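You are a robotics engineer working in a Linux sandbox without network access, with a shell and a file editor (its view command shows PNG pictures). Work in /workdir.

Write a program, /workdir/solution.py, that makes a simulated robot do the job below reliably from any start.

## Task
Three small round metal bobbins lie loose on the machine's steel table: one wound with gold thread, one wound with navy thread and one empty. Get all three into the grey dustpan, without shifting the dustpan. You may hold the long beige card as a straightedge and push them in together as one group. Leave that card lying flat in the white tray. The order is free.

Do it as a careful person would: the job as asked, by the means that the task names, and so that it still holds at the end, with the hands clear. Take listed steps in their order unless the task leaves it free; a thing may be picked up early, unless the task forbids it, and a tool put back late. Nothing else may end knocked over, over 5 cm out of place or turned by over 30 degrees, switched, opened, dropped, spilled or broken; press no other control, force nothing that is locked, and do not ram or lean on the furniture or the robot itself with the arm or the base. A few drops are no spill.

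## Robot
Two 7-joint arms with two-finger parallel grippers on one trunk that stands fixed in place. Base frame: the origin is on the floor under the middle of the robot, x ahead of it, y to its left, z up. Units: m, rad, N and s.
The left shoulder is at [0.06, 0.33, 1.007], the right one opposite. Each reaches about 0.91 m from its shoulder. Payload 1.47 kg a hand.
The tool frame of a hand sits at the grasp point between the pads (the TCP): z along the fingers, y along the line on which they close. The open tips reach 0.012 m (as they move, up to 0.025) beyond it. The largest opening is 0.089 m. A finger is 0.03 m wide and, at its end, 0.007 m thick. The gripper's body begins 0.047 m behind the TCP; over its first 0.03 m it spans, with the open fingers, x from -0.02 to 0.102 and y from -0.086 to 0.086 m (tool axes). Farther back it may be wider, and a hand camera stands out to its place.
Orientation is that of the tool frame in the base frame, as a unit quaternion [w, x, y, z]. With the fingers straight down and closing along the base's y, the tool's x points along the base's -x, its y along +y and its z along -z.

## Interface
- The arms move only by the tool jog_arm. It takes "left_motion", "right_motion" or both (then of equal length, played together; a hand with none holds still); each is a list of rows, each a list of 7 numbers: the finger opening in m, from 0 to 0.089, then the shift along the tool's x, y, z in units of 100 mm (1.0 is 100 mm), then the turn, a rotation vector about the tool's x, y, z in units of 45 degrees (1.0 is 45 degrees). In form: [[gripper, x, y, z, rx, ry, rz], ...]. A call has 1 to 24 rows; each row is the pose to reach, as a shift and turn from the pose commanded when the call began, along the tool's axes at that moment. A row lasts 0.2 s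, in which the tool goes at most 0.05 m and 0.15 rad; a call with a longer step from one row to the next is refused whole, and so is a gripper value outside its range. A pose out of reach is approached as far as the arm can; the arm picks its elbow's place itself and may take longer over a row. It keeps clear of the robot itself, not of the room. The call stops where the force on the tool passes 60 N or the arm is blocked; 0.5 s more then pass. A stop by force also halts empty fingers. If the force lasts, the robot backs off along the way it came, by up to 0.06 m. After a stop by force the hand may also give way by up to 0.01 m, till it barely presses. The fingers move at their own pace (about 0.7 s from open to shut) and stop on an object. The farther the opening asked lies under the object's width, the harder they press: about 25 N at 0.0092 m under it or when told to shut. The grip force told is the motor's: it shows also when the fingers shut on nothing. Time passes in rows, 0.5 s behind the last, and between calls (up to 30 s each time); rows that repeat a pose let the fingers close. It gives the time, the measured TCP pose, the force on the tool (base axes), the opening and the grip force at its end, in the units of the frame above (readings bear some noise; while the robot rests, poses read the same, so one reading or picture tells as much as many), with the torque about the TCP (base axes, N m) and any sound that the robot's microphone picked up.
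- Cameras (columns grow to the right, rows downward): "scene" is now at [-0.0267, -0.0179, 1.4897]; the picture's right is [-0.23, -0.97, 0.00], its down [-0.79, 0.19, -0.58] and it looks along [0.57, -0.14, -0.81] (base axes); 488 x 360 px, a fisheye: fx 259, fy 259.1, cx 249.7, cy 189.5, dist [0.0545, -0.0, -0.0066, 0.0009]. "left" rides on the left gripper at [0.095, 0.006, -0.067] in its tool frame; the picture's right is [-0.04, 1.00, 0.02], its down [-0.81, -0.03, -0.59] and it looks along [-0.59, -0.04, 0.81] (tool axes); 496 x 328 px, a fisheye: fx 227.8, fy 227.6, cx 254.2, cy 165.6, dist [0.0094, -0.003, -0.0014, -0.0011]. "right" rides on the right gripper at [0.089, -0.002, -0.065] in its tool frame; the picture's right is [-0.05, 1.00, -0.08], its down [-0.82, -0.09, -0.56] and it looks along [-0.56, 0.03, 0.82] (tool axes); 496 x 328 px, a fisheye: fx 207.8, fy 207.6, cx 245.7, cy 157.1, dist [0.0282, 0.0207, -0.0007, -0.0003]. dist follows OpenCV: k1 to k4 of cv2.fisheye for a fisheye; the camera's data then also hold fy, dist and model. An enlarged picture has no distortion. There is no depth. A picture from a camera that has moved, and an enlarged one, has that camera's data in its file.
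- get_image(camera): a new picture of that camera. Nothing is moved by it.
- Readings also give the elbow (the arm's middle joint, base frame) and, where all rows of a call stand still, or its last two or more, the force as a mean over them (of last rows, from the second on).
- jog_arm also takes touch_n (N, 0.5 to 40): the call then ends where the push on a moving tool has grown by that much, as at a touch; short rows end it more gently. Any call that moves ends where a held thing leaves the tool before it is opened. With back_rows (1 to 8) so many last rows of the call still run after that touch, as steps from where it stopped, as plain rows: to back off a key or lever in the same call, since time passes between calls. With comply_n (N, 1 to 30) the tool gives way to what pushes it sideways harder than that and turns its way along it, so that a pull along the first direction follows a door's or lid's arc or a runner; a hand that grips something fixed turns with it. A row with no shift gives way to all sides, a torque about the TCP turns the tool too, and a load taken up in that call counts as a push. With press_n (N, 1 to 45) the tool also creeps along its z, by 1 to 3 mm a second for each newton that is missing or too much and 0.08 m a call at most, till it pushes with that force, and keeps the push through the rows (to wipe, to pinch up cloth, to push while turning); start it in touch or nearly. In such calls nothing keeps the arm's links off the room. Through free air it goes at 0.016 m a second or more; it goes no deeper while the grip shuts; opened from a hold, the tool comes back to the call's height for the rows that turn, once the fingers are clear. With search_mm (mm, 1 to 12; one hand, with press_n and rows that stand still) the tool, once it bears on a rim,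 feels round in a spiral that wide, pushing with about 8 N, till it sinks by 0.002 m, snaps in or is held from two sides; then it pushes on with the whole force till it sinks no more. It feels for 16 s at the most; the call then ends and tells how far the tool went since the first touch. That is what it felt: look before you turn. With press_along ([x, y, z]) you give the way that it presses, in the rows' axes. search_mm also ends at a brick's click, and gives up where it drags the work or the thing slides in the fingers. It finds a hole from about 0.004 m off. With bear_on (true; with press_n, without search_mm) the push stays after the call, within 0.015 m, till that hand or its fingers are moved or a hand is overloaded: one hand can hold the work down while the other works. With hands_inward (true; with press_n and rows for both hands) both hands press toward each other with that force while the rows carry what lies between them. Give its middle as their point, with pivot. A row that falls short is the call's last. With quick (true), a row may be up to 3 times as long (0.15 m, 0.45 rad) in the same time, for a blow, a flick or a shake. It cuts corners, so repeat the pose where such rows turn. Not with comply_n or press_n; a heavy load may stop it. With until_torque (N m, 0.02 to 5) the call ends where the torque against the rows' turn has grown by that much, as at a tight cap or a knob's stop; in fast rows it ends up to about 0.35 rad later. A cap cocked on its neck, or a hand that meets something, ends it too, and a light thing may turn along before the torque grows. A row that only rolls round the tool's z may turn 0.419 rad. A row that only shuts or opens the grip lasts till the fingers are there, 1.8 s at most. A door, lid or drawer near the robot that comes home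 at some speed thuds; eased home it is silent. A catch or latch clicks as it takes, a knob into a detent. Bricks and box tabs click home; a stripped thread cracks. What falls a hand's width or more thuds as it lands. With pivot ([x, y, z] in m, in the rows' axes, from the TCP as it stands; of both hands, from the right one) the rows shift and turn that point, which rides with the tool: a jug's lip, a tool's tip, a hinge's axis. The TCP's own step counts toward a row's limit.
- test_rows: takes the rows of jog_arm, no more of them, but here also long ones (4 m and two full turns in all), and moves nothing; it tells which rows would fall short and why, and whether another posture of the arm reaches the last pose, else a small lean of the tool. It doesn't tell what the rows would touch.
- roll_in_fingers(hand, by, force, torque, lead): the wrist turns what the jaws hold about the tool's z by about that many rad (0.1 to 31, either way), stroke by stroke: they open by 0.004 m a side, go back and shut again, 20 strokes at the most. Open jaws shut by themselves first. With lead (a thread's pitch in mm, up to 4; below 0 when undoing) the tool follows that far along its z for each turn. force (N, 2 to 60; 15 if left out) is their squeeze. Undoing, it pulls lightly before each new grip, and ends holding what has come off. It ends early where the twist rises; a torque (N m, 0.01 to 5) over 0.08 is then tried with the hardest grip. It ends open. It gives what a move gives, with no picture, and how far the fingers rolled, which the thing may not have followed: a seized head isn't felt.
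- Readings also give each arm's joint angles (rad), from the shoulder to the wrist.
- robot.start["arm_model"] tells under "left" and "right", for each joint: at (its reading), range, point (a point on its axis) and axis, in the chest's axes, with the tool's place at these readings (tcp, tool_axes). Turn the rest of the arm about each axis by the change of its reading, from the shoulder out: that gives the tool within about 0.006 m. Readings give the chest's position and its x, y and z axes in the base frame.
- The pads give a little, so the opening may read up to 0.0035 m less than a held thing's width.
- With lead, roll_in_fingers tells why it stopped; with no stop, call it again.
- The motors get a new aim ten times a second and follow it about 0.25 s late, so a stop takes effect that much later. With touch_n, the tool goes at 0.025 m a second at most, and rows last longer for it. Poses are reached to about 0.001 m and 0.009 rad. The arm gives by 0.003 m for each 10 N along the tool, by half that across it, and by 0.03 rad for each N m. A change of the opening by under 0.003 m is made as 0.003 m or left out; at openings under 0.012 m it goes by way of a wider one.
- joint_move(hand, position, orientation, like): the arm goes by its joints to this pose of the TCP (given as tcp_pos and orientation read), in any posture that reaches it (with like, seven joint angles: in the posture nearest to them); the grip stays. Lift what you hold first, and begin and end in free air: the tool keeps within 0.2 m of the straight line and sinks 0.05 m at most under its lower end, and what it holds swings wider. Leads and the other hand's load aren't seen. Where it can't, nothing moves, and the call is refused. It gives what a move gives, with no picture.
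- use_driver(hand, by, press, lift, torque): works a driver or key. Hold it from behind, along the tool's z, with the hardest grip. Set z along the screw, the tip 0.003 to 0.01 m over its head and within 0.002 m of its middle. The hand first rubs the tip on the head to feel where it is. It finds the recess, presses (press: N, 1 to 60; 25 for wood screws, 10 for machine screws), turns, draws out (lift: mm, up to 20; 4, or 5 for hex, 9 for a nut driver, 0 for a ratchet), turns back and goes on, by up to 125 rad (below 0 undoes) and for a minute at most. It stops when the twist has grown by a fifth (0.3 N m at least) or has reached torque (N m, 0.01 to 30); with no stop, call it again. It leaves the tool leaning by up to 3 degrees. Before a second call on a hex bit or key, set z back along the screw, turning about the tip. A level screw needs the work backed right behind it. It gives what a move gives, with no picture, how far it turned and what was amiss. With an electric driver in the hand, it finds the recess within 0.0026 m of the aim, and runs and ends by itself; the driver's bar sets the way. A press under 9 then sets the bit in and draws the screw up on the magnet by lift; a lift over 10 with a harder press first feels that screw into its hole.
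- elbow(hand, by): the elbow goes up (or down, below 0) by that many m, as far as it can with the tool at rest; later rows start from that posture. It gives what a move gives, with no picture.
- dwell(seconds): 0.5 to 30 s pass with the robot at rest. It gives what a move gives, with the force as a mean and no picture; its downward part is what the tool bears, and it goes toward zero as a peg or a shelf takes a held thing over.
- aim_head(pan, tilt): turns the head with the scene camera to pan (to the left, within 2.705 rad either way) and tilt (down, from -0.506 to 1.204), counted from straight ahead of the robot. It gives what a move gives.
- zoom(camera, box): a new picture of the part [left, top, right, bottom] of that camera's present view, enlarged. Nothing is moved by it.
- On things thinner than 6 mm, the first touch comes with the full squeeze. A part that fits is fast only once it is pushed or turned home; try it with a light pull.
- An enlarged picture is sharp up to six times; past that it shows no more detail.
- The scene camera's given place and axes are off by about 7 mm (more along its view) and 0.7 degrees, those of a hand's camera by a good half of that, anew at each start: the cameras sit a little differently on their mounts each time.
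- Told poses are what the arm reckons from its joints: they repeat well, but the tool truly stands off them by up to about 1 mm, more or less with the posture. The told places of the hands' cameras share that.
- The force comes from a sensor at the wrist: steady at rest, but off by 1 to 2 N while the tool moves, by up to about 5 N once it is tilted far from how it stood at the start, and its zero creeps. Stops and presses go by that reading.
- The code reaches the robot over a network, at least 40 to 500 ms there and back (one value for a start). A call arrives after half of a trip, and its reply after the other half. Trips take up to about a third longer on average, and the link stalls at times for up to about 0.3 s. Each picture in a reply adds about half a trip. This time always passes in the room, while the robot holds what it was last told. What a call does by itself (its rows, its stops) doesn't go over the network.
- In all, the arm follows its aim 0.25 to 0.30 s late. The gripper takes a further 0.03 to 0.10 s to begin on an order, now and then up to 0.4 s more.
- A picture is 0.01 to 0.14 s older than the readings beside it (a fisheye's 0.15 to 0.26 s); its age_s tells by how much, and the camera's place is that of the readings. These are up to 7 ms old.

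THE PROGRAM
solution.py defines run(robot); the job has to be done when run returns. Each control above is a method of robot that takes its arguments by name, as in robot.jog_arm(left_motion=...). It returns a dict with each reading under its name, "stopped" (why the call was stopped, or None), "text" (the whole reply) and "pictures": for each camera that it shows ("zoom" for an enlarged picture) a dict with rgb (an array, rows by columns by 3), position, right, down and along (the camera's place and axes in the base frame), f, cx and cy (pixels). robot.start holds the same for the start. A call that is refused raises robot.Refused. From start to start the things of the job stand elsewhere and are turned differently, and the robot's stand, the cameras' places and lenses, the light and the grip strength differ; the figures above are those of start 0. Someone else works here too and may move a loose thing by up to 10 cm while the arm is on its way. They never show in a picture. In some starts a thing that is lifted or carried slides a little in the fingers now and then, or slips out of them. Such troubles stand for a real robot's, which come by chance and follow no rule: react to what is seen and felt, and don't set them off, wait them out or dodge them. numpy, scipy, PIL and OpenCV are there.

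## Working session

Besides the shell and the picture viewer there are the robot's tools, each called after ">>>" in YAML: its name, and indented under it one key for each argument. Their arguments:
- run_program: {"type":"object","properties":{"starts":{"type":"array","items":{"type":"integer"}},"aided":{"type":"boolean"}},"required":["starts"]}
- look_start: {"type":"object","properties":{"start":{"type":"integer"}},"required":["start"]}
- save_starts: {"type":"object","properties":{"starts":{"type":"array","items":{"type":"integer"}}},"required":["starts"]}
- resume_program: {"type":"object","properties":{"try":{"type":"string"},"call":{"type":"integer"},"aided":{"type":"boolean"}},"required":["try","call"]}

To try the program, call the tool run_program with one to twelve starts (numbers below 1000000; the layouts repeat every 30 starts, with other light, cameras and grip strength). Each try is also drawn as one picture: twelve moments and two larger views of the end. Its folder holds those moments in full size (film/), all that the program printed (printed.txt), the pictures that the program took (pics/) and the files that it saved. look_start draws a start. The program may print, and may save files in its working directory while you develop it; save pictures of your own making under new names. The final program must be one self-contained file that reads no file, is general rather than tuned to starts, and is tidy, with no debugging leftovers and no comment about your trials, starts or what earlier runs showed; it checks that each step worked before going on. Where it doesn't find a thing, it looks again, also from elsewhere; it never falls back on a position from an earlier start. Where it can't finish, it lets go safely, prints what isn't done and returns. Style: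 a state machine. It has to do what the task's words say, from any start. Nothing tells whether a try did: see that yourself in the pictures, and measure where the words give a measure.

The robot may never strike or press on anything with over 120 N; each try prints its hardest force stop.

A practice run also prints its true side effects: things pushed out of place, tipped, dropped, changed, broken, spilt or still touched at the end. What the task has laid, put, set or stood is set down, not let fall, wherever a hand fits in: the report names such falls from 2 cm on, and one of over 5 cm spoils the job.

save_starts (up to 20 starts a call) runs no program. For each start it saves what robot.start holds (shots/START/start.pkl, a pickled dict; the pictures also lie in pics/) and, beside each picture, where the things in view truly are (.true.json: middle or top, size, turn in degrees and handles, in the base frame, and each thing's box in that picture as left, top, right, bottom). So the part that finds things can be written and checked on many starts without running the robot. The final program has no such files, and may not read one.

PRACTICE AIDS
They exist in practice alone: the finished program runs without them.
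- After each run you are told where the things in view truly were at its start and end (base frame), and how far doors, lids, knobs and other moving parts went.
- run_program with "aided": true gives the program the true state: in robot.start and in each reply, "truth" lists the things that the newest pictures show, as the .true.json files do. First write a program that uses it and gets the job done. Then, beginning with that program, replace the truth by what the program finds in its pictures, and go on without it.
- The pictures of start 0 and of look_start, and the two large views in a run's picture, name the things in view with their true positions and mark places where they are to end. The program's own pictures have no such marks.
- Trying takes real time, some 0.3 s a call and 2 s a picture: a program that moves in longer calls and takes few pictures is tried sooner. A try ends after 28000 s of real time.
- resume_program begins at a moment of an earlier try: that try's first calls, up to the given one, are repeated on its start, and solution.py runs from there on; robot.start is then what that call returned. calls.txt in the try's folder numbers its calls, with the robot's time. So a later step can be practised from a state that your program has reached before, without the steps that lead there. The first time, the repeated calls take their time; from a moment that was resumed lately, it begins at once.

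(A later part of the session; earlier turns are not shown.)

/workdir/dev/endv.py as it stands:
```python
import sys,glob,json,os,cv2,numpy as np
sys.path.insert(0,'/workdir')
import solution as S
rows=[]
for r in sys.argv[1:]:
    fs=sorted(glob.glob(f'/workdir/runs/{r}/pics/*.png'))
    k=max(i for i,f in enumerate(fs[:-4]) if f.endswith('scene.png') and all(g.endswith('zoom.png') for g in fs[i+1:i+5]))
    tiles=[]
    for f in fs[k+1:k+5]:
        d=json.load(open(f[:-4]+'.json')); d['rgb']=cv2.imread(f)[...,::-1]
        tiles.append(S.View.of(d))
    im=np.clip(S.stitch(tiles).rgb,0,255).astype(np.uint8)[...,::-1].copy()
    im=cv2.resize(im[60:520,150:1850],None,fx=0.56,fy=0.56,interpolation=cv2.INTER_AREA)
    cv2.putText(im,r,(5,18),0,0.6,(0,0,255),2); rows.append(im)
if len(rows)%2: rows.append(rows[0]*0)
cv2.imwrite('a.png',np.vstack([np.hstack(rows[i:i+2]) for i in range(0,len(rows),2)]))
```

```bash
cd /workdir && sed -n 860,1240p solution.py
```

```text
                pose = Pose.standing(xy, floor + 0.001, rot_z(yaw) @ rot_y(lean) @ DOWN, BOBBIN_OPENING)
                poses = [pose.backed(0.09 / np.cos(lean)), pose]
                points = hulls([*poses, pose.backed(0.03)])
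                outward = (pose.position - arm.chain.points[0])[:2] @ pose.axes[:2, 2] >= 0
                room = clearance(points, fixed) if outward and self.untried(xy, yaw, 0.008) else -1.0
                if room > margin:
                    off_card = clearance(points, self.card_blocks())
                    ease = 0.1 * min(room, 0.06) + min(room, 0.025) + min(room, off_card, 0.01)
                    options.append((0.03 * abs(lean) - ease - 0.001 * pose.axes[1, 0] * arm.side, poses))
        return cheapest(options, arm.reaches)

    def pan_spots(self):
        """Free places in the dustpan, each with the ways that lead there: straight, by the mouth, over a wall."""
        spots = [(-0.03, -0.055), (-0.03, 0.055), (-0.03, 0.0), (0.012, -0.03), (0.012, 0.03)]
        ways = [[], [(0.15, 0.0)]]
        for side in (-1, 1):
            across = [(0.07, 0.175 * side), (0.07, 0.06 * side)]
            ways += [across, [(-0.15, 0.175 * side), *across], [(-0.16, 0.075 * side)]]
        return [[self.pan.world([*way, spot]) for way in ways] for spot in spots
                if all(distance(self.pan.world(spot), xy) > 0.042 for xy in self.bobbins if self.in_pan(xy))]

    def bobbin_carry(self, arm, joints, start, xy, spots):
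        """Poses that take the bobbin at xy, as low as can be, to over the first of the spots in reach, or None."""
        pan_floor = Block(self.pan, self.table + PAN_FLOOR + BOBBIN_RADIUS)     # the bobbin may hang from the tips
        blocks, depth = [pan_floor, *self.walls(), *self.bobbin_blocks(but=xy)], self.edge.local(xy)[0]
        outset = [xy] + [xy - (depth - 0.21) * self.edge.ahead()] * int(depth > 0.24)
        start = replace(start, opening=2 * BOBBIN_RADIUS)
        yaw, lean = heading(-start.axes[:, 0]), np.arcsin(start.axes[2, 0])
        for ways in spots:
            options = []
            for way, turn in product(ways, (0, -0.7, 0.7, -1.4, 1.4)):
                corners = np.vstack([*outset, way])
                lengths = np.r_[0, np.cumsum(distance(corners[1:], corners[:-1]))]
                poses = [Pose.standing(corner, self.table + CARRY_HEIGHT,
                                       rot_z(yaw + k * turn) @ rot_y((1 - k) * lean) @ DOWN, start.opening)
                         for corner, k in zip(corners, lengths / lengths[-1])]
                poses = poses[:1] + interpolate(poses, 0.025, 0.11)
                points = np.array([pose.hull() for pose in poses])
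                lifts = np.max([(block.footprint.gap(points) < 0.02) * (block.top + 0.006 - points[..., 2])
                                for block in blocks], (0, 2))
                lifts = ndimage.maximum_filter1d(np.maximum(lifts, 0), 3)
                headroom = self.machine().gap(points + lifts[:, None, None] * UP).min()
                if lifts.max() < 0.08 and headroom > 0 and (self.edge.local(way[:-1])[:, 0] > 0.03).all():
                    poses = [pose.shifted(lift * UP) for pose, lift in zip(poses, lifts)]
                    options.append((20 * (lifts.max() - min(headroom, 0.02)) + lengths[-1] + 0.02 * abs(turn), poses))
            path = cheapest(options, lambda poses: arm.chain.follow(joints, poses) is not None)
            if path:
                return path
        return None

    def bobbin_job(self, arms, xy):
        """The arm for a bobbin, its grip and the spots to carry it to: in the dustpan, or else for the left arm
        on the table where the right one reaches it. None if neither arm can."""
        relay = [[spot[None]] for spot in self.bare_spots() if distance(spot, arms["right"].chain.points[0]) < 0.64]
        for margin in (0.008, -0.002):
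            for arm, spots in ((arms["right"], self.pan_spots()), (arms["left"], relay)):
                grip = self.bobbin_grip(arm, xy, margin)
                if grip and self.bobbin_carry(arm, arm.posture(grip[-1]), grip[-1], xy, spots):
                    return arm, grip, spots
        return None

    def face_grip(self, card):
        """The poses, from above, that end with the fingers round an overhanging card's faces; or None.
        The wrist then has to fit between the shoulders."""
        slant = wrap(card.yaw - self.edge.yaw, np.pi)
        card = replace(card, yaw=self.edge.yaw + slant)
        for along in np.copysign([0.04, 0.05, 0.06], slant):
            tips = at_height(card.world([CARD_BITE - card.size[0] / 2, along]), self.table + CARD_THICKNESS / 2)
            grip = Pose(tips, pitched(card.yaw, 0), 0.03).backed(tip_reach(0.0))
            before = grip.backed(0.04)
            poses = [replace(before.shifted(SAFE_HEIGHT * UP), axes=pitched(card.yaw, 12)), before, grip]
            if (-0.145 < before.backed(0.26).position[1] < 0.18
                    and clearance(hulls(interpolate(poses, 0.02)), self.furniture()) > 0.004):
                return poses
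        return None

    def card_carry(self, card, grip, pitch):
        """For a card taken with that grip: the poses to over the tray; then the pose in which its far edge
        stands on the tray's floor and those in which the lower finger lets its near edge down."""
        tray = replace(self.tray, yaw=wrap(self.tray.yaw - 0.7, np.pi) + 0.7)
        along, _, middle = (at_height(card.xy, self.table) - grip.position) @ grip.axes
        width, reach, far = card.size[0], middle + card.size[0] / 2, 0.065

        def holding(x, y, height, yaw, degrees):
            return Pose(np.array([x, y, self.table + height]), pitched(yaw, degrees), 0.0).backed(reach)

        goal = tray.world([far, along])
        halts = [(*grip.backed(-reach).position[:2] + 0.06 * self.edge.ahead(), 0.075, heading(grip.axes[:, 2]), 12),
                 (*tray.world([0.03, along]), 0.065, max(tray.yaw, 0.3), pitch), (*goal, 0.055, tray.yaw, 55)]
        carry = [grip.shifted(0.01 * UP), grip.backed(-0.01).shifted(0.04 * UP), holding(*halts[0])]
        for a, b in zip(halts, halts[1:]):      # yaw and pitch change apart, so that the card's ends stay level
            carry += [holding(*halt) for halt in np.linspace(a, b, 5)[1:]]
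        lay = [holding(*goal, TRAY_FLOOR + 0.002, tray.yaw, 55)]
        for behind, degrees in ((width - 0.009, 62), (width + 0.016, 68)):
            axes = pitched(tray.yaw, degrees)
            lower_tip = at_height(tray.world([far - behind, along]), self.table + TRAY_FLOOR + 0.008)
            lay.append(Pose(lower_tip - 0.0275 * axes[:, 1], axes, 0.055).backed(tip_reach(0.055)))
        return carry, lay

    def card_stowage(self, arm, card):
        """The poses that take the card as it lies, carry it as level as can be and lay it down; or None."""
        approach = self.face_grip(card) if self.untried(card.xy, card.yaw, 0.04) else None
        for pitch in (22, 38, 55) if approach else ():
            carry, lay = self.card_carry(card, approach[-1], pitch)
            if (clearance(hulls(interpolate(carry, 0.02)), self.fixtures()) > 0.004
                    and arm.reaches([*approach, *carry, *lay])):
                return approach, carry, lay
        return None

    def card_routes(self, slant):
        """Pairs (cost, the card's places) for ways onto the table's edge, to lie there at that slant. Fingers astride
        the card can only turn it and shift it sideways, so a way is made of up to three shifts with turns between."""
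        card, edge = self.card, self.edge
        least = np.minimum(self.gaps(card.outline()).min(0) - [0.012, 0.008, 0.007, 0.007], LEAST_GAPS)

        def extended(routes, moves):
            for cost, route in routes:
                for shift, turn in moves(route[-1]):
                    length = abs(shift) + 0.1 * abs(turn)
                    places = [route[-1].part([k * shift, 0], card.size, k * turn)
                              for k in np.linspace(0, 1, int(length / 0.012) + 2)[1:]]
                    gaps = self.gaps(np.array([place.outline() for place in places])).min(1)
                    if (gaps > least).all():
                        cramped = 200 * (np.maximum(GOOD_GAPS - gaps, 0) ** 2).sum()
                        yield cost + (length + cramped + 0.04) * (length > 0), [*route, places[-1]]

        def shifts(lengths):
            return lambda place: [(shift, 0) for shift in lengths
                                  if not shift or 0.03 < edge.local(place.world([shift, 0]))[0] < BARE_DEPTH]

        def turns(place, angles=np.radians(np.arange(-150, 151, 15))):
            return [(0, turn) for turn in angles if not turn or edge.local(place.xy)[0] > 0.03]

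        def aims(place):
            angles = wrap(edge.yaw + np.array([-slant, slant]) - place.yaw, np.pi)
            return turns(place, angles * (np.abs(angles) > 0.1))

        def run_out(place):
            return [((CARD_INSET - edge.local(place.xy)[0]) / np.cos(place.yaw - edge.yaw), 0)]

        routes = [(0.0, [card])]
        for moves in (shifts(np.arange(-2, 3) * 0.03), turns, shifts(np.arange(-10, 11) * 0.018), aims, run_out):
            routes = extended(routes, moves)
        for cost, route in routes:
            if self.gaps(route[-1].outline()).min() > 0.005:
                direct = distance(route[-2].xy, card.xy) + abs(route[-2].yaw - card.yaw) < 1e-6
                wrist = abs(route[-1].xy[1] - 0.01 - 0.27 * np.sin(wrap(route[-1].yaw, np.pi))) * (not direct)
                yield cost + wrist + 5 * max(wrist - 0.1, 0), route

    def astride(self, arm, route, z, slack=CARD_SLACK):
        """The poses, from above, of fingers that come down astride the card with that slack, their tips to the
        height z, and steer it along the route without squeezing it; or None."""
        places = route[:1] * 2
        for a, b in zip(route, route[1:]):
            shift, turn = np.sign(np.round([a.local(b.xy)[0], b.yaw - a.yaw], 4))
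            places += [b.part([shift * CARD_SLACK / 2, 0], b.size, turn * CARD_PLAY), b] if shift or turn else []
        for roll in (np.pi / 2, -np.pi / 2):
            poses = []
            for place in places:
                lean = 0.015 * (self.edge.local(place.xy)[0] < 0.05)    # lifts the outer finger clear of the edge
                axes = rot_y(lean) @ rot_z(place.yaw + roll) @ DOWN
                poses.append(Pose.standing(place.xy, z, axes, place.size[0] + (CARD_SLACK if poses else slack)))
            poses += [replace(poses[-1], opening=poses[-1].opening + 0.009)] * 2    # frees a card that sits askew
            if clearance(hulls(poses[:1] + interpolate(poses, 0.02)), self.fixtures()) > 0.003:
                for aside in (0.03, 0.0):
                    above = poses[0].at_height(self.table + SAFE_HEIGHT).shifted(aside * poses[0].axes[:, 0])
                    if clearance(above.hull(), self.fixtures()) > 0.01 and arm.reaches([above, *poses]):
                        return [above, *poses]
        return None

    def card_steering(self, arm, route):
        """The poses that steer the card over the table. After a long way they stop short, for another look."""
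        *halts, berth = route
        if distance(halts[0].xy, berth.xy) > 0.045 or any(abs(halt.yaw - berth.yaw) > 0.3 for halt in halts):
            berth = berth.part([0.018 / np.cos(berth.yaw - self.edge.yaw), 0], berth.size)
        return self.astride(arm, [*halts, berth], self.table)

    def card_freeing(self, arm):
        """The poses that shift the card sideways to where it has more room, by fingers astride whichever part of it
        they fit round, or else by fingertips pressed on it; or None."""
        card = self.card
        shift = max((-0.06, -0.03, 0.03, 0.06),
                    key=lambda x: min(*self.gaps(card.world([x, 0])), 2 * self.edge.local(card.world([x, 0]))[0]))
        if (self.gaps(card.part([shift, 0], card.size).outline()).min(0) < LEAST_GAPS).any():
            return None
        for grip in (0, 0.03, -0.03, 0.055, -0.055, 0.075, -0.075):
            route = [card.part([x, grip], card.size) for x in (0, shift)]
            poses = all(self.edge.local(place.xy)[0] > 0.02 for place in route) and self.astride(arm, route, self.table)
            if poses:
                return poses
        for roll in (0, np.pi):
            first, last = (Pose.standing(card.world([x, 0]), self.table + CARD_THICKNESS,
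                                         rot_z(card.yaw + roll) @ DOWN, 0.05) for x in (0, shift))
            poses = [first.at_height(self.table + SAFE_HEIGHT), *[first] * 4, last]
            if clearance(hulls(poses), self.fixtures()) > 0.003 and arm.reaches(poses):
                return poses
        return None

    def card_slide(self, arms):
        """The arm and its poses that steer the card toward where the left hand can take it, or None."""
        left = arms["left"]
        for slant in CARD_SLANTS:
            routes = by_cost(self.card_routes(slant))[:300]
            routes = [(cost, route) for cost, route in routes if self.face_grip(route[-1])]
            for arm in (left, arms["right"]):
                route = cheapest(routes, lambda r: self.card_steering(arm, r) and self.card_stowage(left, r[-1]))
                if route:
                    return arm, self.card_steering(arm, route)
        return next(((arm, self.card_freeing(arm)) for arm in arms.values() if self.card_freeing(arm)), None)

    def leans_in(self, rim):
        return self.tray.gap(rim.world([0.02, 0])) < 0

    def tray_room(self, points, rim):
        """How far points stay inside the tray's walls, that of the rim apart."""
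        inward = np.maximum(0.03 - rim.local(points)[..., :1], 0) * rim.ahead()
        return -self.tray.gap(points + inward).max(-1) - TRAY_WALL

    def card_landing(self, card, rim):
        """The best shift along one of a leaning card's axes that takes it downhill off the rim, as (the room that
        it then has, direction, length). A wall that its low end grazes on the way turns it."""
        high = -np.sign(card.local(card.xy + rim.ahead())[1]) * card.size[1] / 2
        overhang, askew = -rim.local(card.outline())[:, 0].min(), wrap(self.tray.yaw - card.yaw, np.pi / 2)
        shifts = []
        for way in circle(4) @ rot_z(card.yaw)[:2, :2].T:
            if way @ rim.ahead() > 0.3:
                drop, length = np.maximum(overhang + [0.005, 0.016], 0) / (way @ rim.ahead())
                ends = [Thing(card.world([0, high]) + drop * way, card.yaw + 0.2 * k * askew) for k in range(5)]
                landed = np.array([end.part([0, -high], card.size).outline() for end in ends])
                if self.leans_in(rim):
                    room = (np.minimum(self.tray_room(landed, rim), 0.02) - 0.001 * np.arange(len(ends))).max()
                else:
                    depth = self.edge.local(landed[0].mean(0))[0]
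                    room = min(self.pan.gap(landed[0]).min() - 0.01, depth - 0.03, 0.012)
                shifts.append((room - 0.01 * length, way, length))
        return max(shifts, key=lambda shift: shift[0])

    def card_lineup(self, arm, card, rim):
        """The poses that steer a card that leans into the tray to where a push lands it, or None."""
        low, z, options = np.sign(card.local(card.xy + rim.ahead())[1]), self.table + TRAY_FLOOR + 0.006, []
        width, length = card.size
        for grip, turn, shift in product(low * np.arange(0, length / 2 - 0.024, 0.012),
                                         np.radians(np.arange(-60, 61, 10)), np.arange(-5, 6) * 0.012):
            route = [card.part([0, grip], card.size, k * turn) for k in (0, 0.5, 1)]
            route.append(route[-1].part([shift, 0], card.size))
            end = route[-1].part([0, -grip], card.size)
            feet, middles, fingers = (
                self.tray.gap(np.array([place.part([0, y], size).outline() for place in route])).max(1)
                for y, size in ((low * length / 2 - grip, (width, 0)), (-grip, (0, 0)), (0, (width + 0.045, 0.03))))
            stays_in = feet.max() <= max(feet[0], -0.012) and middles.max() <= max(middles[0], -0.01)
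            if stays_in and fingers.max() < -0.008:
                room = self.card_landing(end, rim)[0]
                if room > 0.002:
                    options.append((0.02 * abs(turn) + abs(shift) - 10 * room, ([route[0], *route[2:]], end)))
        best = cheapest(options, lambda o: self.astride(arm, o[0], z, 0.016) and self.card_push(arm, o[1], rim))
        return best and self.astride(arm, best[0], z, 0.016)

    def card_push(self, arm, card, rim):
        """For a leaning card: the poses, from above, that feel the rim's top beside it, and those of a stroke
        at that height which pushes the card off. Or None."""
        _, way, length = self.card_landing(card, rim)
        push = Thing(card.xy, heading(way))
        outline, uphill = push.local(card.outline()), -rim.local(card.outline())[:, 0]
        back, half = outline.max(0)
        aside = np.clip(outline[uphill > min(uphill.max() - 0.012, 0), 1].mean(), 0.015 - half, half - 0.015)
        spots = replace(self.tray, size=self.tray.size - TRAY_WALL).outline()
        spots = spots[(card.gap(spots) > 0.045) & (self.edge.local(spots)[:, 0] > 0.02)]    # with the table under them
        spots = sorted(spots, key=lambda xy: distance(xy, card.xy) + self.edge.local(xy)[0])
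        for spot, lean, roll in product(spots[:24:4], (0, 0.15, 0.3), (np.pi / 2, -np.pi / 2)):
            stroke = push.world([(x - back, aside) for x in (-0.033 - 0.04 * lean, length - 0.035, length)])
            axes = rot_z(push.yaw + roll) @ DOWN
            top, *stroke = (Pose.standing(xy, self.table + TRAY_HEIGHT + 0.001, rot_y(tilt) @ axes, 0.004)
                            for xy, tilt in zip((spot, *stroke), (0, -lean, 0, 0)))
            poses = [top.backed(0.07), top, stroke[0].shifted(0.07 * UP), *stroke]
            if clearance(hulls(poses), self.fixtures()) > 0 and arm.reaches(poses):
                return poses
        return None

    def edge_probe(self, arm, near):
        """The poses, from above, that lay the side of the fingers against the table's front edge; or None."""
        options = []
        for offset in np.arange(-0.12, 0.13, 0.02):
            for flip in (0, np.pi):
                outside, inside = (Pose.standing(self.edge.world([x - 0.015, self.edge.local(near)[1] + offset]),
                                                 self.table - 0.01, rot_z(self.edge.yaw + flip) @ DOWN, 0.015)
                                   for x in (-0.03, 0.0))
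                room = clearance(hulls([outside, inside]), self.fixtures() + self.card_blocks())
                options.append((0.05 * abs(offset) - min(room, 0.015),
                                [outside.at_height(self.table + SAFE_HEIGHT), outside, inside]))
        return cheapest(options, arm.reaches)


# ---------------------------------------------------------------- the job

TABLE_GUESS = 0.92                                          # serves only till a finger has felt the table
HEAD_AIMS = [(-0.05, 0.81), (0.12, 0.86), (-0.2, 0.76)]
BOBBIN_VIEW, CARD_VIEW, RIM_VIEW = 0.11, 0.17, 0.2          # from how far a hand looks at them
SETBACKS_ALLOWED = 10                                       # for the bobbins, and again for the card
STEPS_ALLOWED = 120


class State(Enum):
    SURVEY = auto()
    GAUGE_TABLE = auto()
    SEARCH = auto()
    PICK_BOBBIN = auto()
    PLACE_BOBBIN = auto()
    MEASURE_CARD = auto()
    SLIDE_CARD = auto()
    TAKE_CARD = auto()
    LAY_CARD = auto()
    CHECK_CARD = auto()
    INSPECT_RIM = auto()
    LINE_UP_CARD = auto()
    PUSH_CARD_OFF_RIM = auto()
    LET_GO = auto()
    END = auto()


class Job:
    """The state machine: each state is the method of its name, and returns the next state."""

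    def __init__(self, robot):
        self.robot = robot
        self.arms = {hand: Arm(robot, hand) for hand in ("right", "left")}
        self.left = self.arms["left"]
        self.bench = self.panorama = None
        self.table = None                   # its height, as felt
        self.edge_point = None              # a point of its front edge, as felt
        self.scene_shift = np.zeros(3)      # brings the head camera in line with the hand cameras
        self.landmark = None                # a thing's place, by a hand camera, that the head camera saw elsewhere
        self.card_size = None               # as measured on the table
        self.aim = 0
        self.failures = []
        self.load = None                    # what the picking state hands on to the placing state
        self.part = "bobbins"
        self.setbacks = {"bobbins": 0, "card": 0}
        self.card_stowed = False

    def run(self):
        state = State.SURVEY
        for _ in range(STEPS_ALLOWED):
            if state is State.END:
                break
            try:
                state = getattr(self, state.name.lower())()
            except Setback as setback:
                print(f"{state.name}: {setback}")
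                self.setbacks[self.part] += 1
                state = State.LET_GO if sum(self.setbacks.values()) <= 2 * SETBACKS_ALLOWED else State.END
        self.finish()

    def finish(self):
        try:
            self.let_go()
            self.clear_hands()
        except Setback as setback:
            print(f"The hands may not be clear: {setback}")
        stowed = len(self.bench.bobbins) - len(self.bench.loose_bobbins()) if self.bench else 0
        if stowed < 3:
            print(f"Not done: only {stowed} of the 3 bobbins were seen in the dustpan.")
        if not self.card_stowed:
            print("Not done: the card wasn't seen lying flat in the tray.")
        if stowed == 3 and self.card_stowed:
            print("Done: the three bobbins are in the dustpan and the card lies flat in the tray.")

    # ---- moving and looking

    def travel(self, arm, pose):
        """Takes a hand to a pose in free air, with the other one out of the way."""
        for other in self.arms.values():
            if other is not arm:
                self.park(other)
        self.swing(arm, pose)

    def swing(self, arm, pose):
        """Moves by the joints, with halts nearer the robot where the direct way isn't clear."""
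        self.rise(arm)
        near, far = (end.shifted([-0.09, 0, 0.03]) for end in (arm.pose, pose))
        ways = [way for way in ([pose], [far, pose], [near, pose], [near, far, pose], [arm.rest, pose])
                if all(arm.posture(halt) is not None for halt in way)]
```

```bash
cd /workdir && sed -n 1240,1612p solution.py
```

```text
                if all(arm.posture(halt) is not None for halt in way)]
        blocks = self.bench.furniture() if self.bench else []
        way = max(ways, key=lambda halts: min(round(clearance(hulls(arm.sweep(halts)), blocks), 3), 0.02))
        for halt in way:
            arm.travel(halt)

    def rise(self, arm):
        height = (self.table or TABLE_GUESS) + SAFE_HEIGHT
        if arm.pose.position[2] < height - 0.015:
            with suppress(Shortfall):
                arm.jog([arm.pose.backed(0.045)], step=0.02)
            arm.jog([arm.pose.at_height(max(height, arm.pose.position[2]))])

    def park(self, arm):
        if distance(arm.pose.position, arm.rest.position) > 0.02:
            self.swing(arm, arm.rest)

    def clear_hands(self):
        for arm in self.arms.values():
            self.park(arm)

    def take_panorama(self):
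        pan, tilt = HEAD_AIMS[self.aim % len(HEAD_AIMS)]
        self.robot.aim_head(pan=pan, tilt=tilt)
        wide = View.of(self.robot.get_image(camera="scene")["pictures"]["scene"])
        boxes = [wide.box_round(wide.position + at_height([middle, 0] + 0.25 * circle(4), 1.0) @ wide.axes)
                 for middle in (-0.645, -0.215, 0.215, 0.645)]
        return stitch([View.of(self.robot.zoom(camera="scene", box=box)["pictures"]["zoom"]) for box in boxes])

    def read_panorama(self):
        view = replace(self.panorama, position=self.panorama.position + self.scene_shift)
        table = self.table or TABLE_GUESS
        bench = Bench(table, find_edge(view, table), find_pan(view, table), find_tray(view, table), self.failures)
        if not (bench.edge and bench.pan and bench.tray):
            self.aim += 1
            raise Setback("the head camera doesn't show the table's edge, the dustpan and the tray")
        bench.add_card(view)
        bench.add_bobbins(view)
        if self.landmark is not None:
            places = [block.footprint.xy for block in bench.bobbin_blocks() + bench.card_blocks()]
            error = min((self.landmark - xy for xy in places), key=np.linalg.norm, default=np.ones(2))
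            if np.linalg.norm(error) < 0.04:
                self.align(bench, error)
            self.landmark = None
        self.bench = self.align(bench, np.zeros(2))

    def align(self, bench, error):
        """Shifts all that the head camera saw by its error, but keeps the table's edge where it was felt."""
        self.scene_shift[:2] += error
        bench.bobbins = tuple(xy + error for xy in bench.bobbins)
        for thing in filter(None, (bench.edge, bench.pan, bench.tray, bench.card)):
            thing.xy = thing.xy + error
        if self.edge_point is not None:
            bench.edge.xy = bench.edge.world([bench.edge.local(self.edge_point)[0], 0])
        return bench

    def agrees(self, seen, expected):
        """Whether a hand camera sees a thing where it is expected. If not, the next survey settles why."""
        if distance(seen, expected) > 0.01:
            self.landmark = seen
            return False
        self.align(self.bench, seen - expected)
        return True

    def study(self, arm, point, length, radius, find, first=()):
        """The thing that find(view) makes out from close by near a point, or None. The first time, a hand looks
        from three sides, which tells its camera's error."""
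        calibrated, sightings, misses = arm.camera_error is not None, [], 0
        for pose in [*(first if calibrated else ()), *self.bench.viewpoints(arm, point, length)]:
            self.travel(arm, pose)
            view = arm.look(point, radius)
            thing = find(view)
            if thing and calibrated:
                return thing
            if thing:
                sightings.append((arm.pose.axes, view.position, at_height(thing.xy, point[2])))
            if len(sightings) == 3:
                return replace(thing, xy=arm.calibrate(sightings))
            misses += not thing
            if misses > 1 + len(sightings) + self.setbacks[self.part]:
                break
        return None

    def study_bobbin(self, arm, xy, first=()):
        floor = self.bench.floor(xy)

        def find(view):
            seen = [place for score, place in find_bobbins(view, floor, Thing(xy, 0.0, (0.09, 0.09))) if score > 4.5]
            return Thing(min(seen, key=lambda place: distance(place, xy))) if seen else None

        bobbin = self.study(arm, at_height(xy, floor + BOBBIN_HEIGHT), BOBBIN_VIEW, 0.07, find, first)
        if bobbin is None:
            raise Setback("the bobbin isn't where it was seen")
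        return bobbin.xy

    def study_card(self, arm):
        region = Thing(self.bench.card.xy, 0.0, (0.34, 0.34))
        card = self.study(arm, at_height(region.xy, self.table + CARD_THICKNESS / 2), CARD_VIEW, 0.15,
                          lambda view: whole(find_card(view, self.table, region)))
        if card is None:
            raise Setback("the card isn't where it was seen")
        if self.card_size is None:
            self.card_size = card.size
        return card

    def study_tray(self):
        """Measures the tray from above, and returns the view."""
        tray = self.bench.tray
        middle = at_height(tray.xy, self.table + TRAY_FLOOR)
        for turn in (0, 0.7, -0.7):
            axes = rot_z(wrap(tray.yaw + 0.7, np.pi) - 0.7 + np.pi + turn) @ rot_y(0.2) @ DOWN
            pose = Pose(middle, axes, self.left.pose.opening).backed(0.22)
            if self.left.reaches([pose]):
                self.travel(self.left, pose)
                view = self.left.look(middle + TRAY_HEIGHT * UP, 0.17)
                seen = find_tray_from_above(view, self.table, tray)
                if seen:
                    self.bench.tray = seen
                    return view
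        raise Setback("the tray isn't where it was seen")

    # ---- states

    def survey(self):
        self.clear_hands()
        self.panorama = self.take_panorama()
        self.read_panorama()
        return self.next_step() if self.table else State.GAUGE_TABLE

    def next_step(self):
        bench = self.bench
        if self.setbacks["bobbins"] < SETBACKS_ALLOWED and (bench.loose_bobbins() or len(bench.bobbins) < 3):
            self.part = "bobbins"
            return State.PICK_BOBBIN if bench.loose_bobbins() else State.SEARCH
        if self.setbacks["card"] < SETBACKS_ALLOWED:
            self.part = "card"
            if self.card_size is None:
                return State.MEASURE_CARD if bench.card else State.SEARCH
            beside_tray = bench.card and bench.tray.gap(bench.card.outline()).min() > 0.004
            return State.MEASURE_CARD if beside_tray else State.CHECK_CARD
        return State.END

    def gauge_table(self):
        arm = self.arms["right"]
        options = [[Pose.standing(spot, TABLE_GUESS + height, rot_z(-np.pi / 2) @ DOWN, 0.02)
                    for height in (0.1, 0.035, -0.04)] for spot in self.bench.bare_spots()]
        poses = cheapest(enumerate(options), arm.reaches)
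        if poses is None:
            raise Setback("no bare spot of the table is in reach")
        self.travel(arm, poses[0])
        arm.jog([poses[0]] * 2 + [poses[1]])
        if not arm.feel(poses[2]):
            raise Setback("the fingers didn't meet the table")
        self.table = arm.pose.tip_height()
        self.rise(arm)
        self.read_panorama()
        return self.next_step()

    def search(self):
        """Looks over the table with the hands for what the head camera doesn't show."""
        bench = self.bench
        self.aim += 1
        stations = [bench.pan.xy, *bench.edge.world([(0.13, y) for y in (-0.5, -0.3, -0.1, 0.08, 0.26)])]
        for xy in stations:
            arm, point = self.arms["left" if xy[1] > 0 else "right"], at_height(xy, self.table)
            for pose in bench.viewpoints(arm, point, 0.2)[:1]:
                self.travel(arm, pose)
                view = arm.look(point, 0.17)
                bench.add_card(view)
                bench.add_bobbins(view)
            if bench.card if self.part == "card" else bench.loose_bobbins() or len(bench.bobbins) == 3:
                return self.next_step()
        self.setbacks[self.part] += 2
        raise Setback("the card isn't to be seen" if self.part == "card" else "a bobbin isn't to be seen")

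    def pick_bobbin(self):
        bench = self.bench
        for xy in sorted(bench.loose_bobbins(), key=lambda place: distance(place, bench.pan.xy)):
            job = bench.bobbin_job(self.arms, xy)
            if job:
                break
        else:
            self.failures.clear()
            raise Setback("no hand gets at the bobbin")
        arm, (above, grip), spots = job
        if arm.camera_error is None:
            xy = max(bench.loose_bobbins(),
                     key=lambda place: len(bench.viewpoints(arm, at_height(place, self.table), BOBBIN_VIEW)))
            return State.PICK_BOBBIN if self.agrees(self.study_bobbin(arm, xy), xy) else State.SURVEY
        seen = self.study_bobbin(arm, xy, [above])
        if not self.agrees(seen, xy):
            return State.SURVEY
        if np.abs(arm.pose.axes - above.axes).max() > 0.05:
            self.travel(arm, above)
        grip = grip.shifted(at_height(seen - xy, 0.0))
        self.failures.append(Thing(seen, heading(grip.axes[:, 0])))
        touched = arm.feel(above, grip.backed(0.02), step=0.005) or arm.feel(grip, grip.shifted(-0.008 * UP))
        if not touched or arm.pose.tip_height() > bench.floor(seen) + 0.0075:
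            raise Setback("the fingers didn't get down beside the bobbin")
        arm.jog([grip.shifted((arm.pose.tip_height() - grip.tip_height() + 0.003) * UP)])
        if not 0.007 < arm.shut() < 0.032:
            raise Setback("the fingers didn't shut on the bobbin")
        self.failures.pop()
        self.load = arm, seen, [[way + seen - xy for way in ways] for ways in spots]
        return State.PLACE_BOBBIN

    def place_bobbin(self):
        arm, xy, spots = self.load
        path = self.bench.bobbin_carry(arm, arm.joints, arm.pose, xy, spots)
        if path is None:
            raise Setback("there is no free way to the dustpan")
        arm.jog([arm.pose.shifted(0.006 * UP), *path], step=0.026)
        if arm.pose.opening < 0.007:
            raise Setback("the bobbin has left the fingers")
        if not arm.feel(path[-1].shifted((self.table - 0.003 - path[-1].tip_height()) * UP)):
            raise Setback("the bobbin didn't come to rest on anything")
        arm.open(0.032, RELEASE_OPENING)
        return State.SURVEY

    def measure_card(self):
        bench = self.bench
        in_reach = len(bench.viewpoints(self.left, at_height(bench.card.xy, self.table), CARD_VIEW)) > 3
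        card = self.study_card(self.left if in_reach else self.arms["right"])
        if not self.agrees(card.xy, bench.card.xy):
            return State.SURVEY
        self.study_tray()
        bench.card = card
        return State.TAKE_CARD if self.edge_known(card.xy) and bench.card_stowage(self.left, card) else State.SLIDE_CARD

    def slide_card(self):
        job = self.bench.card_slide(self.arms)
        if job is None:
            self.failures.clear()
            raise Setback("there is no free way for the card to the table's edge")
        arm, (above, first, *poses) = job
        if not self.edge_known(poses[-1].position):
            self.feel_edge(poses[-1].position)
            return State.SLIDE_CARD
        self.travel(arm, above)
        arm.jog([above] * 3)
        card = self.bench.card
        if not card_in_place(arm.look(at_height(card.xy, self.table), 0.13), self.table + CARD_THICKNESS / 2, card):
            raise Setback("the card isn't where it was seen")
        if arm.feel(first.backed(0.015), step=0.005) or not arm.feel(first.backed(-0.006)):
            raise Setback("the fingers didn't get down to the table")
        if arm.pose.tip_height() > first.tip_height() + 0.0022:
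            raise Setback("the fingers didn't get down astride the card")
        arm.jog([pose.at_height(arm.pose.position[2]) for pose in poses], step=0.008, turn=0.07, press_n=4.0)
        if arm.squeeze > 2.5:
            raise Setback("the card is caught between the fingers")
        return State.SURVEY

    def edge_known(self, near):
        return self.edge_point is not None and distance(self.edge_point, near) < 0.16

    def feel_edge(self, near):
        arm, edge = self.left, self.bench.edge
        poses = self.bench.edge_probe(arm, near)
        if poses is None:
            raise Setback("the table's edge is out of reach")
        above, outside, inside = poses
        inward = rot_z(edge.yaw)[:, 0]
        self.travel(arm, above)
        arm.jog([above] * 2 + [outside.backed(0.025)], step=0.025)
        if arm.feel(outside, step=0.005) or not arm.feel(inside.shifted(0.02 * inward)):
            raise Setback("the table's edge isn't where it was seen")
        self.edge_point = (arm.pose.backed(-0.02).position + 0.015 * inward)[:2]
        self.align(self.bench, np.zeros(2))
        arm.jog([outside], step=0.015)

    def take_card(self):
        arm, card = self.left, self.bench.card
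        (above, before, grip), *self.load = self.bench.card_stowage(arm, card)
        self.failures.append(card)
        self.travel(arm, above)
        arm.jog([above] * 2 + [before], step=0.025, turn=0.1)
        if arm.feel(grip, step=0.004):
            raise Setback("the fingers met something on their way round the card")
        if not 0.001 < arm.shut() < 0.007:
            raise Setback("the fingers didn't shut on the card")
        self.failures.pop()
        return State.LAY_CARD

    def lay_card(self):
        arm, (carry, lay) = self.left, self.load
        arm.jog(carry[:1], step=0.004)
        arm.jog(carry[1:], step=0.02, turn=0.1)
        for _ in range(4):
            if arm.pose.opening < 0.001:
                raise Setback("the card has left the fingers")
            hover, unloaded = arm.pose, arm.torque
            arm.feel(lay[0], step=0.004)
            if arm.pose.position[2] < lay[0].position[2] + 0.02:
                break
            lengthwise = lay[0].axes[:, 0]      # an end has met the rim, and the torque tells which
            aside = 0.012 * np.sign(np.cross(arm.torque - unloaded, UP) @ lengthwise) * lengthwise
            lay = [pose.shifted(aside) for pose in lay]
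            arm.jog([hover, hover.shifted(aside)], step=0.01)
        arm.open(0.013, 0.02, 0.027, 0.034, 0.041, 0.048, 0.055)
        if arm.feel(*lay[1:], step=0.005):
            raise Setback("the fingers met something as they let the card down")
        return State.SURVEY

    def check_card(self):
        bench = self.bench
        view = self.study_tray()
        card = find_card(view, self.table + TRAY_FLOOR, replace(bench.tray, size=(0.4, 0.4)))
        self.card_stowed = (card is not None and np.abs(card.size - self.card_size).max() < 0.008
                            and bench.tray.gap(card.outline()).max() < -TRAY_WALL)
        bench.card = bench.card or card
        return State.END if self.card_stowed else State.INSPECT_RIM if bench.card else State.SEARCH

    def inspect_rim(self):
        """Finds out from two sides how a card lies that is neither clearly in the tray nor clearly beside it."""
        bench, region, views = self.bench, Thing(self.bench.card.xy, 0.0, (0.42, 0.42)), []
        point = at_height(region.xy, self.table + TRAY_HEIGHT)
        self.setbacks["card"] += 0.5
        for pose in bench.viewpoints(self.left, point, RIM_VIEW):
            self.travel(self.left, pose)
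            view = self.left.look(point, 0.18)
            views += [view] if find_card(view, point[2], region) else []
            if len(views) == 2:
                break
        found = views and find_leaning_card(views, self.table, bench.tray, self.card_size, region)
        if not found:
            raise Setback("the card isn't where it was seen")
        bench.card, rim = replace(found[0], size=self.card_size), found[1]
        if rim is None:
            self.card_stowed = bench.tray.gap(bench.card.outline()).max() < 0.012
            return State.END if self.card_stowed else State.MEASURE_CARD
        push = bench.card_push(self.left, bench.card, rim)
        if bench.leans_in(rim) and not (push and bench.card_landing(bench.card, rim)[0] > -0.002):
            self.load = bench.card_lineup(self.left, bench.card, rim)
            if self.load:
                return State.LINE_UP_CARD
        if push is None:
            raise Setback("the fingers can't get at the card on the tray's rim")
        self.load = push
        return State.PUSH_CARD_OFF_RIM

    def line_up_card(self):
        arm, (above, first, *poses) = self.left, self.load
        self.travel(arm, above)
        arm.jog([above] * 3 + [first.at_height(above.position[2])])
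        if arm.feel(first, step=0.005) or arm.jog(poses, step=0.005, turn=0.07, touch_n=TOUCH):
            raise Setback("the fingers met something as they lined the card up")
        return State.SURVEY

    def push_card_off_rim(self):
        arm, (above, top, behind, *stroke) = self.left, self.load
        self.travel(arm, above)
        arm.jog([above] * 4 + [top.backed(0.02)], step=0.015)
        if not arm.feel(top.backed(-0.008)) or abs(arm.pose.position[2] - top.position[2]) > 0.006:
            raise Setback("the tray's rim isn't where it was seen")
        lift = arm.pose.position[2] - top.position[2] + 0.0012
        arm.jog([above, behind], step=0.02)
        if arm.feel(stroke[0].shifted(lift * UP), step=0.005):
            raise Setback("the fingers didn't get down behind the card")
        arm.jog([pose.shifted(lift * UP) for pose in stroke[1:]], step=0.02)
        return State.SURVEY

    def let_go(self):
        """Sets down what a hand still holds, or what is caught between its fingers."""
        for arm in self.arms.values():
            if arm.holding or arm.squeeze > 2.5:
                if arm.pose.opening > 0.001:
                    arm.feel(arm.pose.at_height(self.table))
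                arm.open(arm.pose.opening + 0.01, max(arm.pose.opening + 0.012, RELEASE_OPENING))
        return State.SURVEY


def run(robot):
    Job(robot).run()
```

```bash
cd /workdir/dev; export OMP_NUM_THREADS=1; python3 endv.py $(for s in $(seq 184 195); do echo 040_start$s; done); rm -rf /workdir/__pycache__; tail -32 ../runs/040_start187/calls.txt; cat ../runs/040_start187/printed.txt; cat ../runs/039_start180/printed.txt
```

```text
129 262.2 s aim_head
130 262.5 s get_image
131 262.8 s zoom
132 263.2 s zoom
133 263.6 s zoom
134 264.0 s zoom
135 269.9 s joint_move
136 270.2 s zoom
137 273.1 s joint_move
138 273.3 s zoom
139 277.3 s joint_move
140 279.5 s jog_arm
141 282.5 s jog_arm
142 284.3 s jog_arm
143 285.7 s jog_arm
144 292.1 s jog_arm
145 294.9 s jog_arm
146 298.4 s jog_arm
147 301.1 s jog_arm
148 304.0 s jog_arm
149 305.4 s jog_arm
150 306.6 s jog_arm
151 309.9 s joint_move
152 311.1 s aim_head
153 311.4 s get_image
154 311.8 s zoom
155 312.1 s zoom
156 312.5 s zoom
157 312.9 s zoom
158 318.4 s joint_move
159 318.7 s zoom
160 322.8 s joint_move
Done: the three bobbins are in the dustpan and the card lies flat in the tray.
LAY_CARD: stopped in row 11 (left hand): the held thing left the tool; the commanded pose is now the measured one
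Done: the three bobbins are in the dustpan and the card lies flat in the tray.
```

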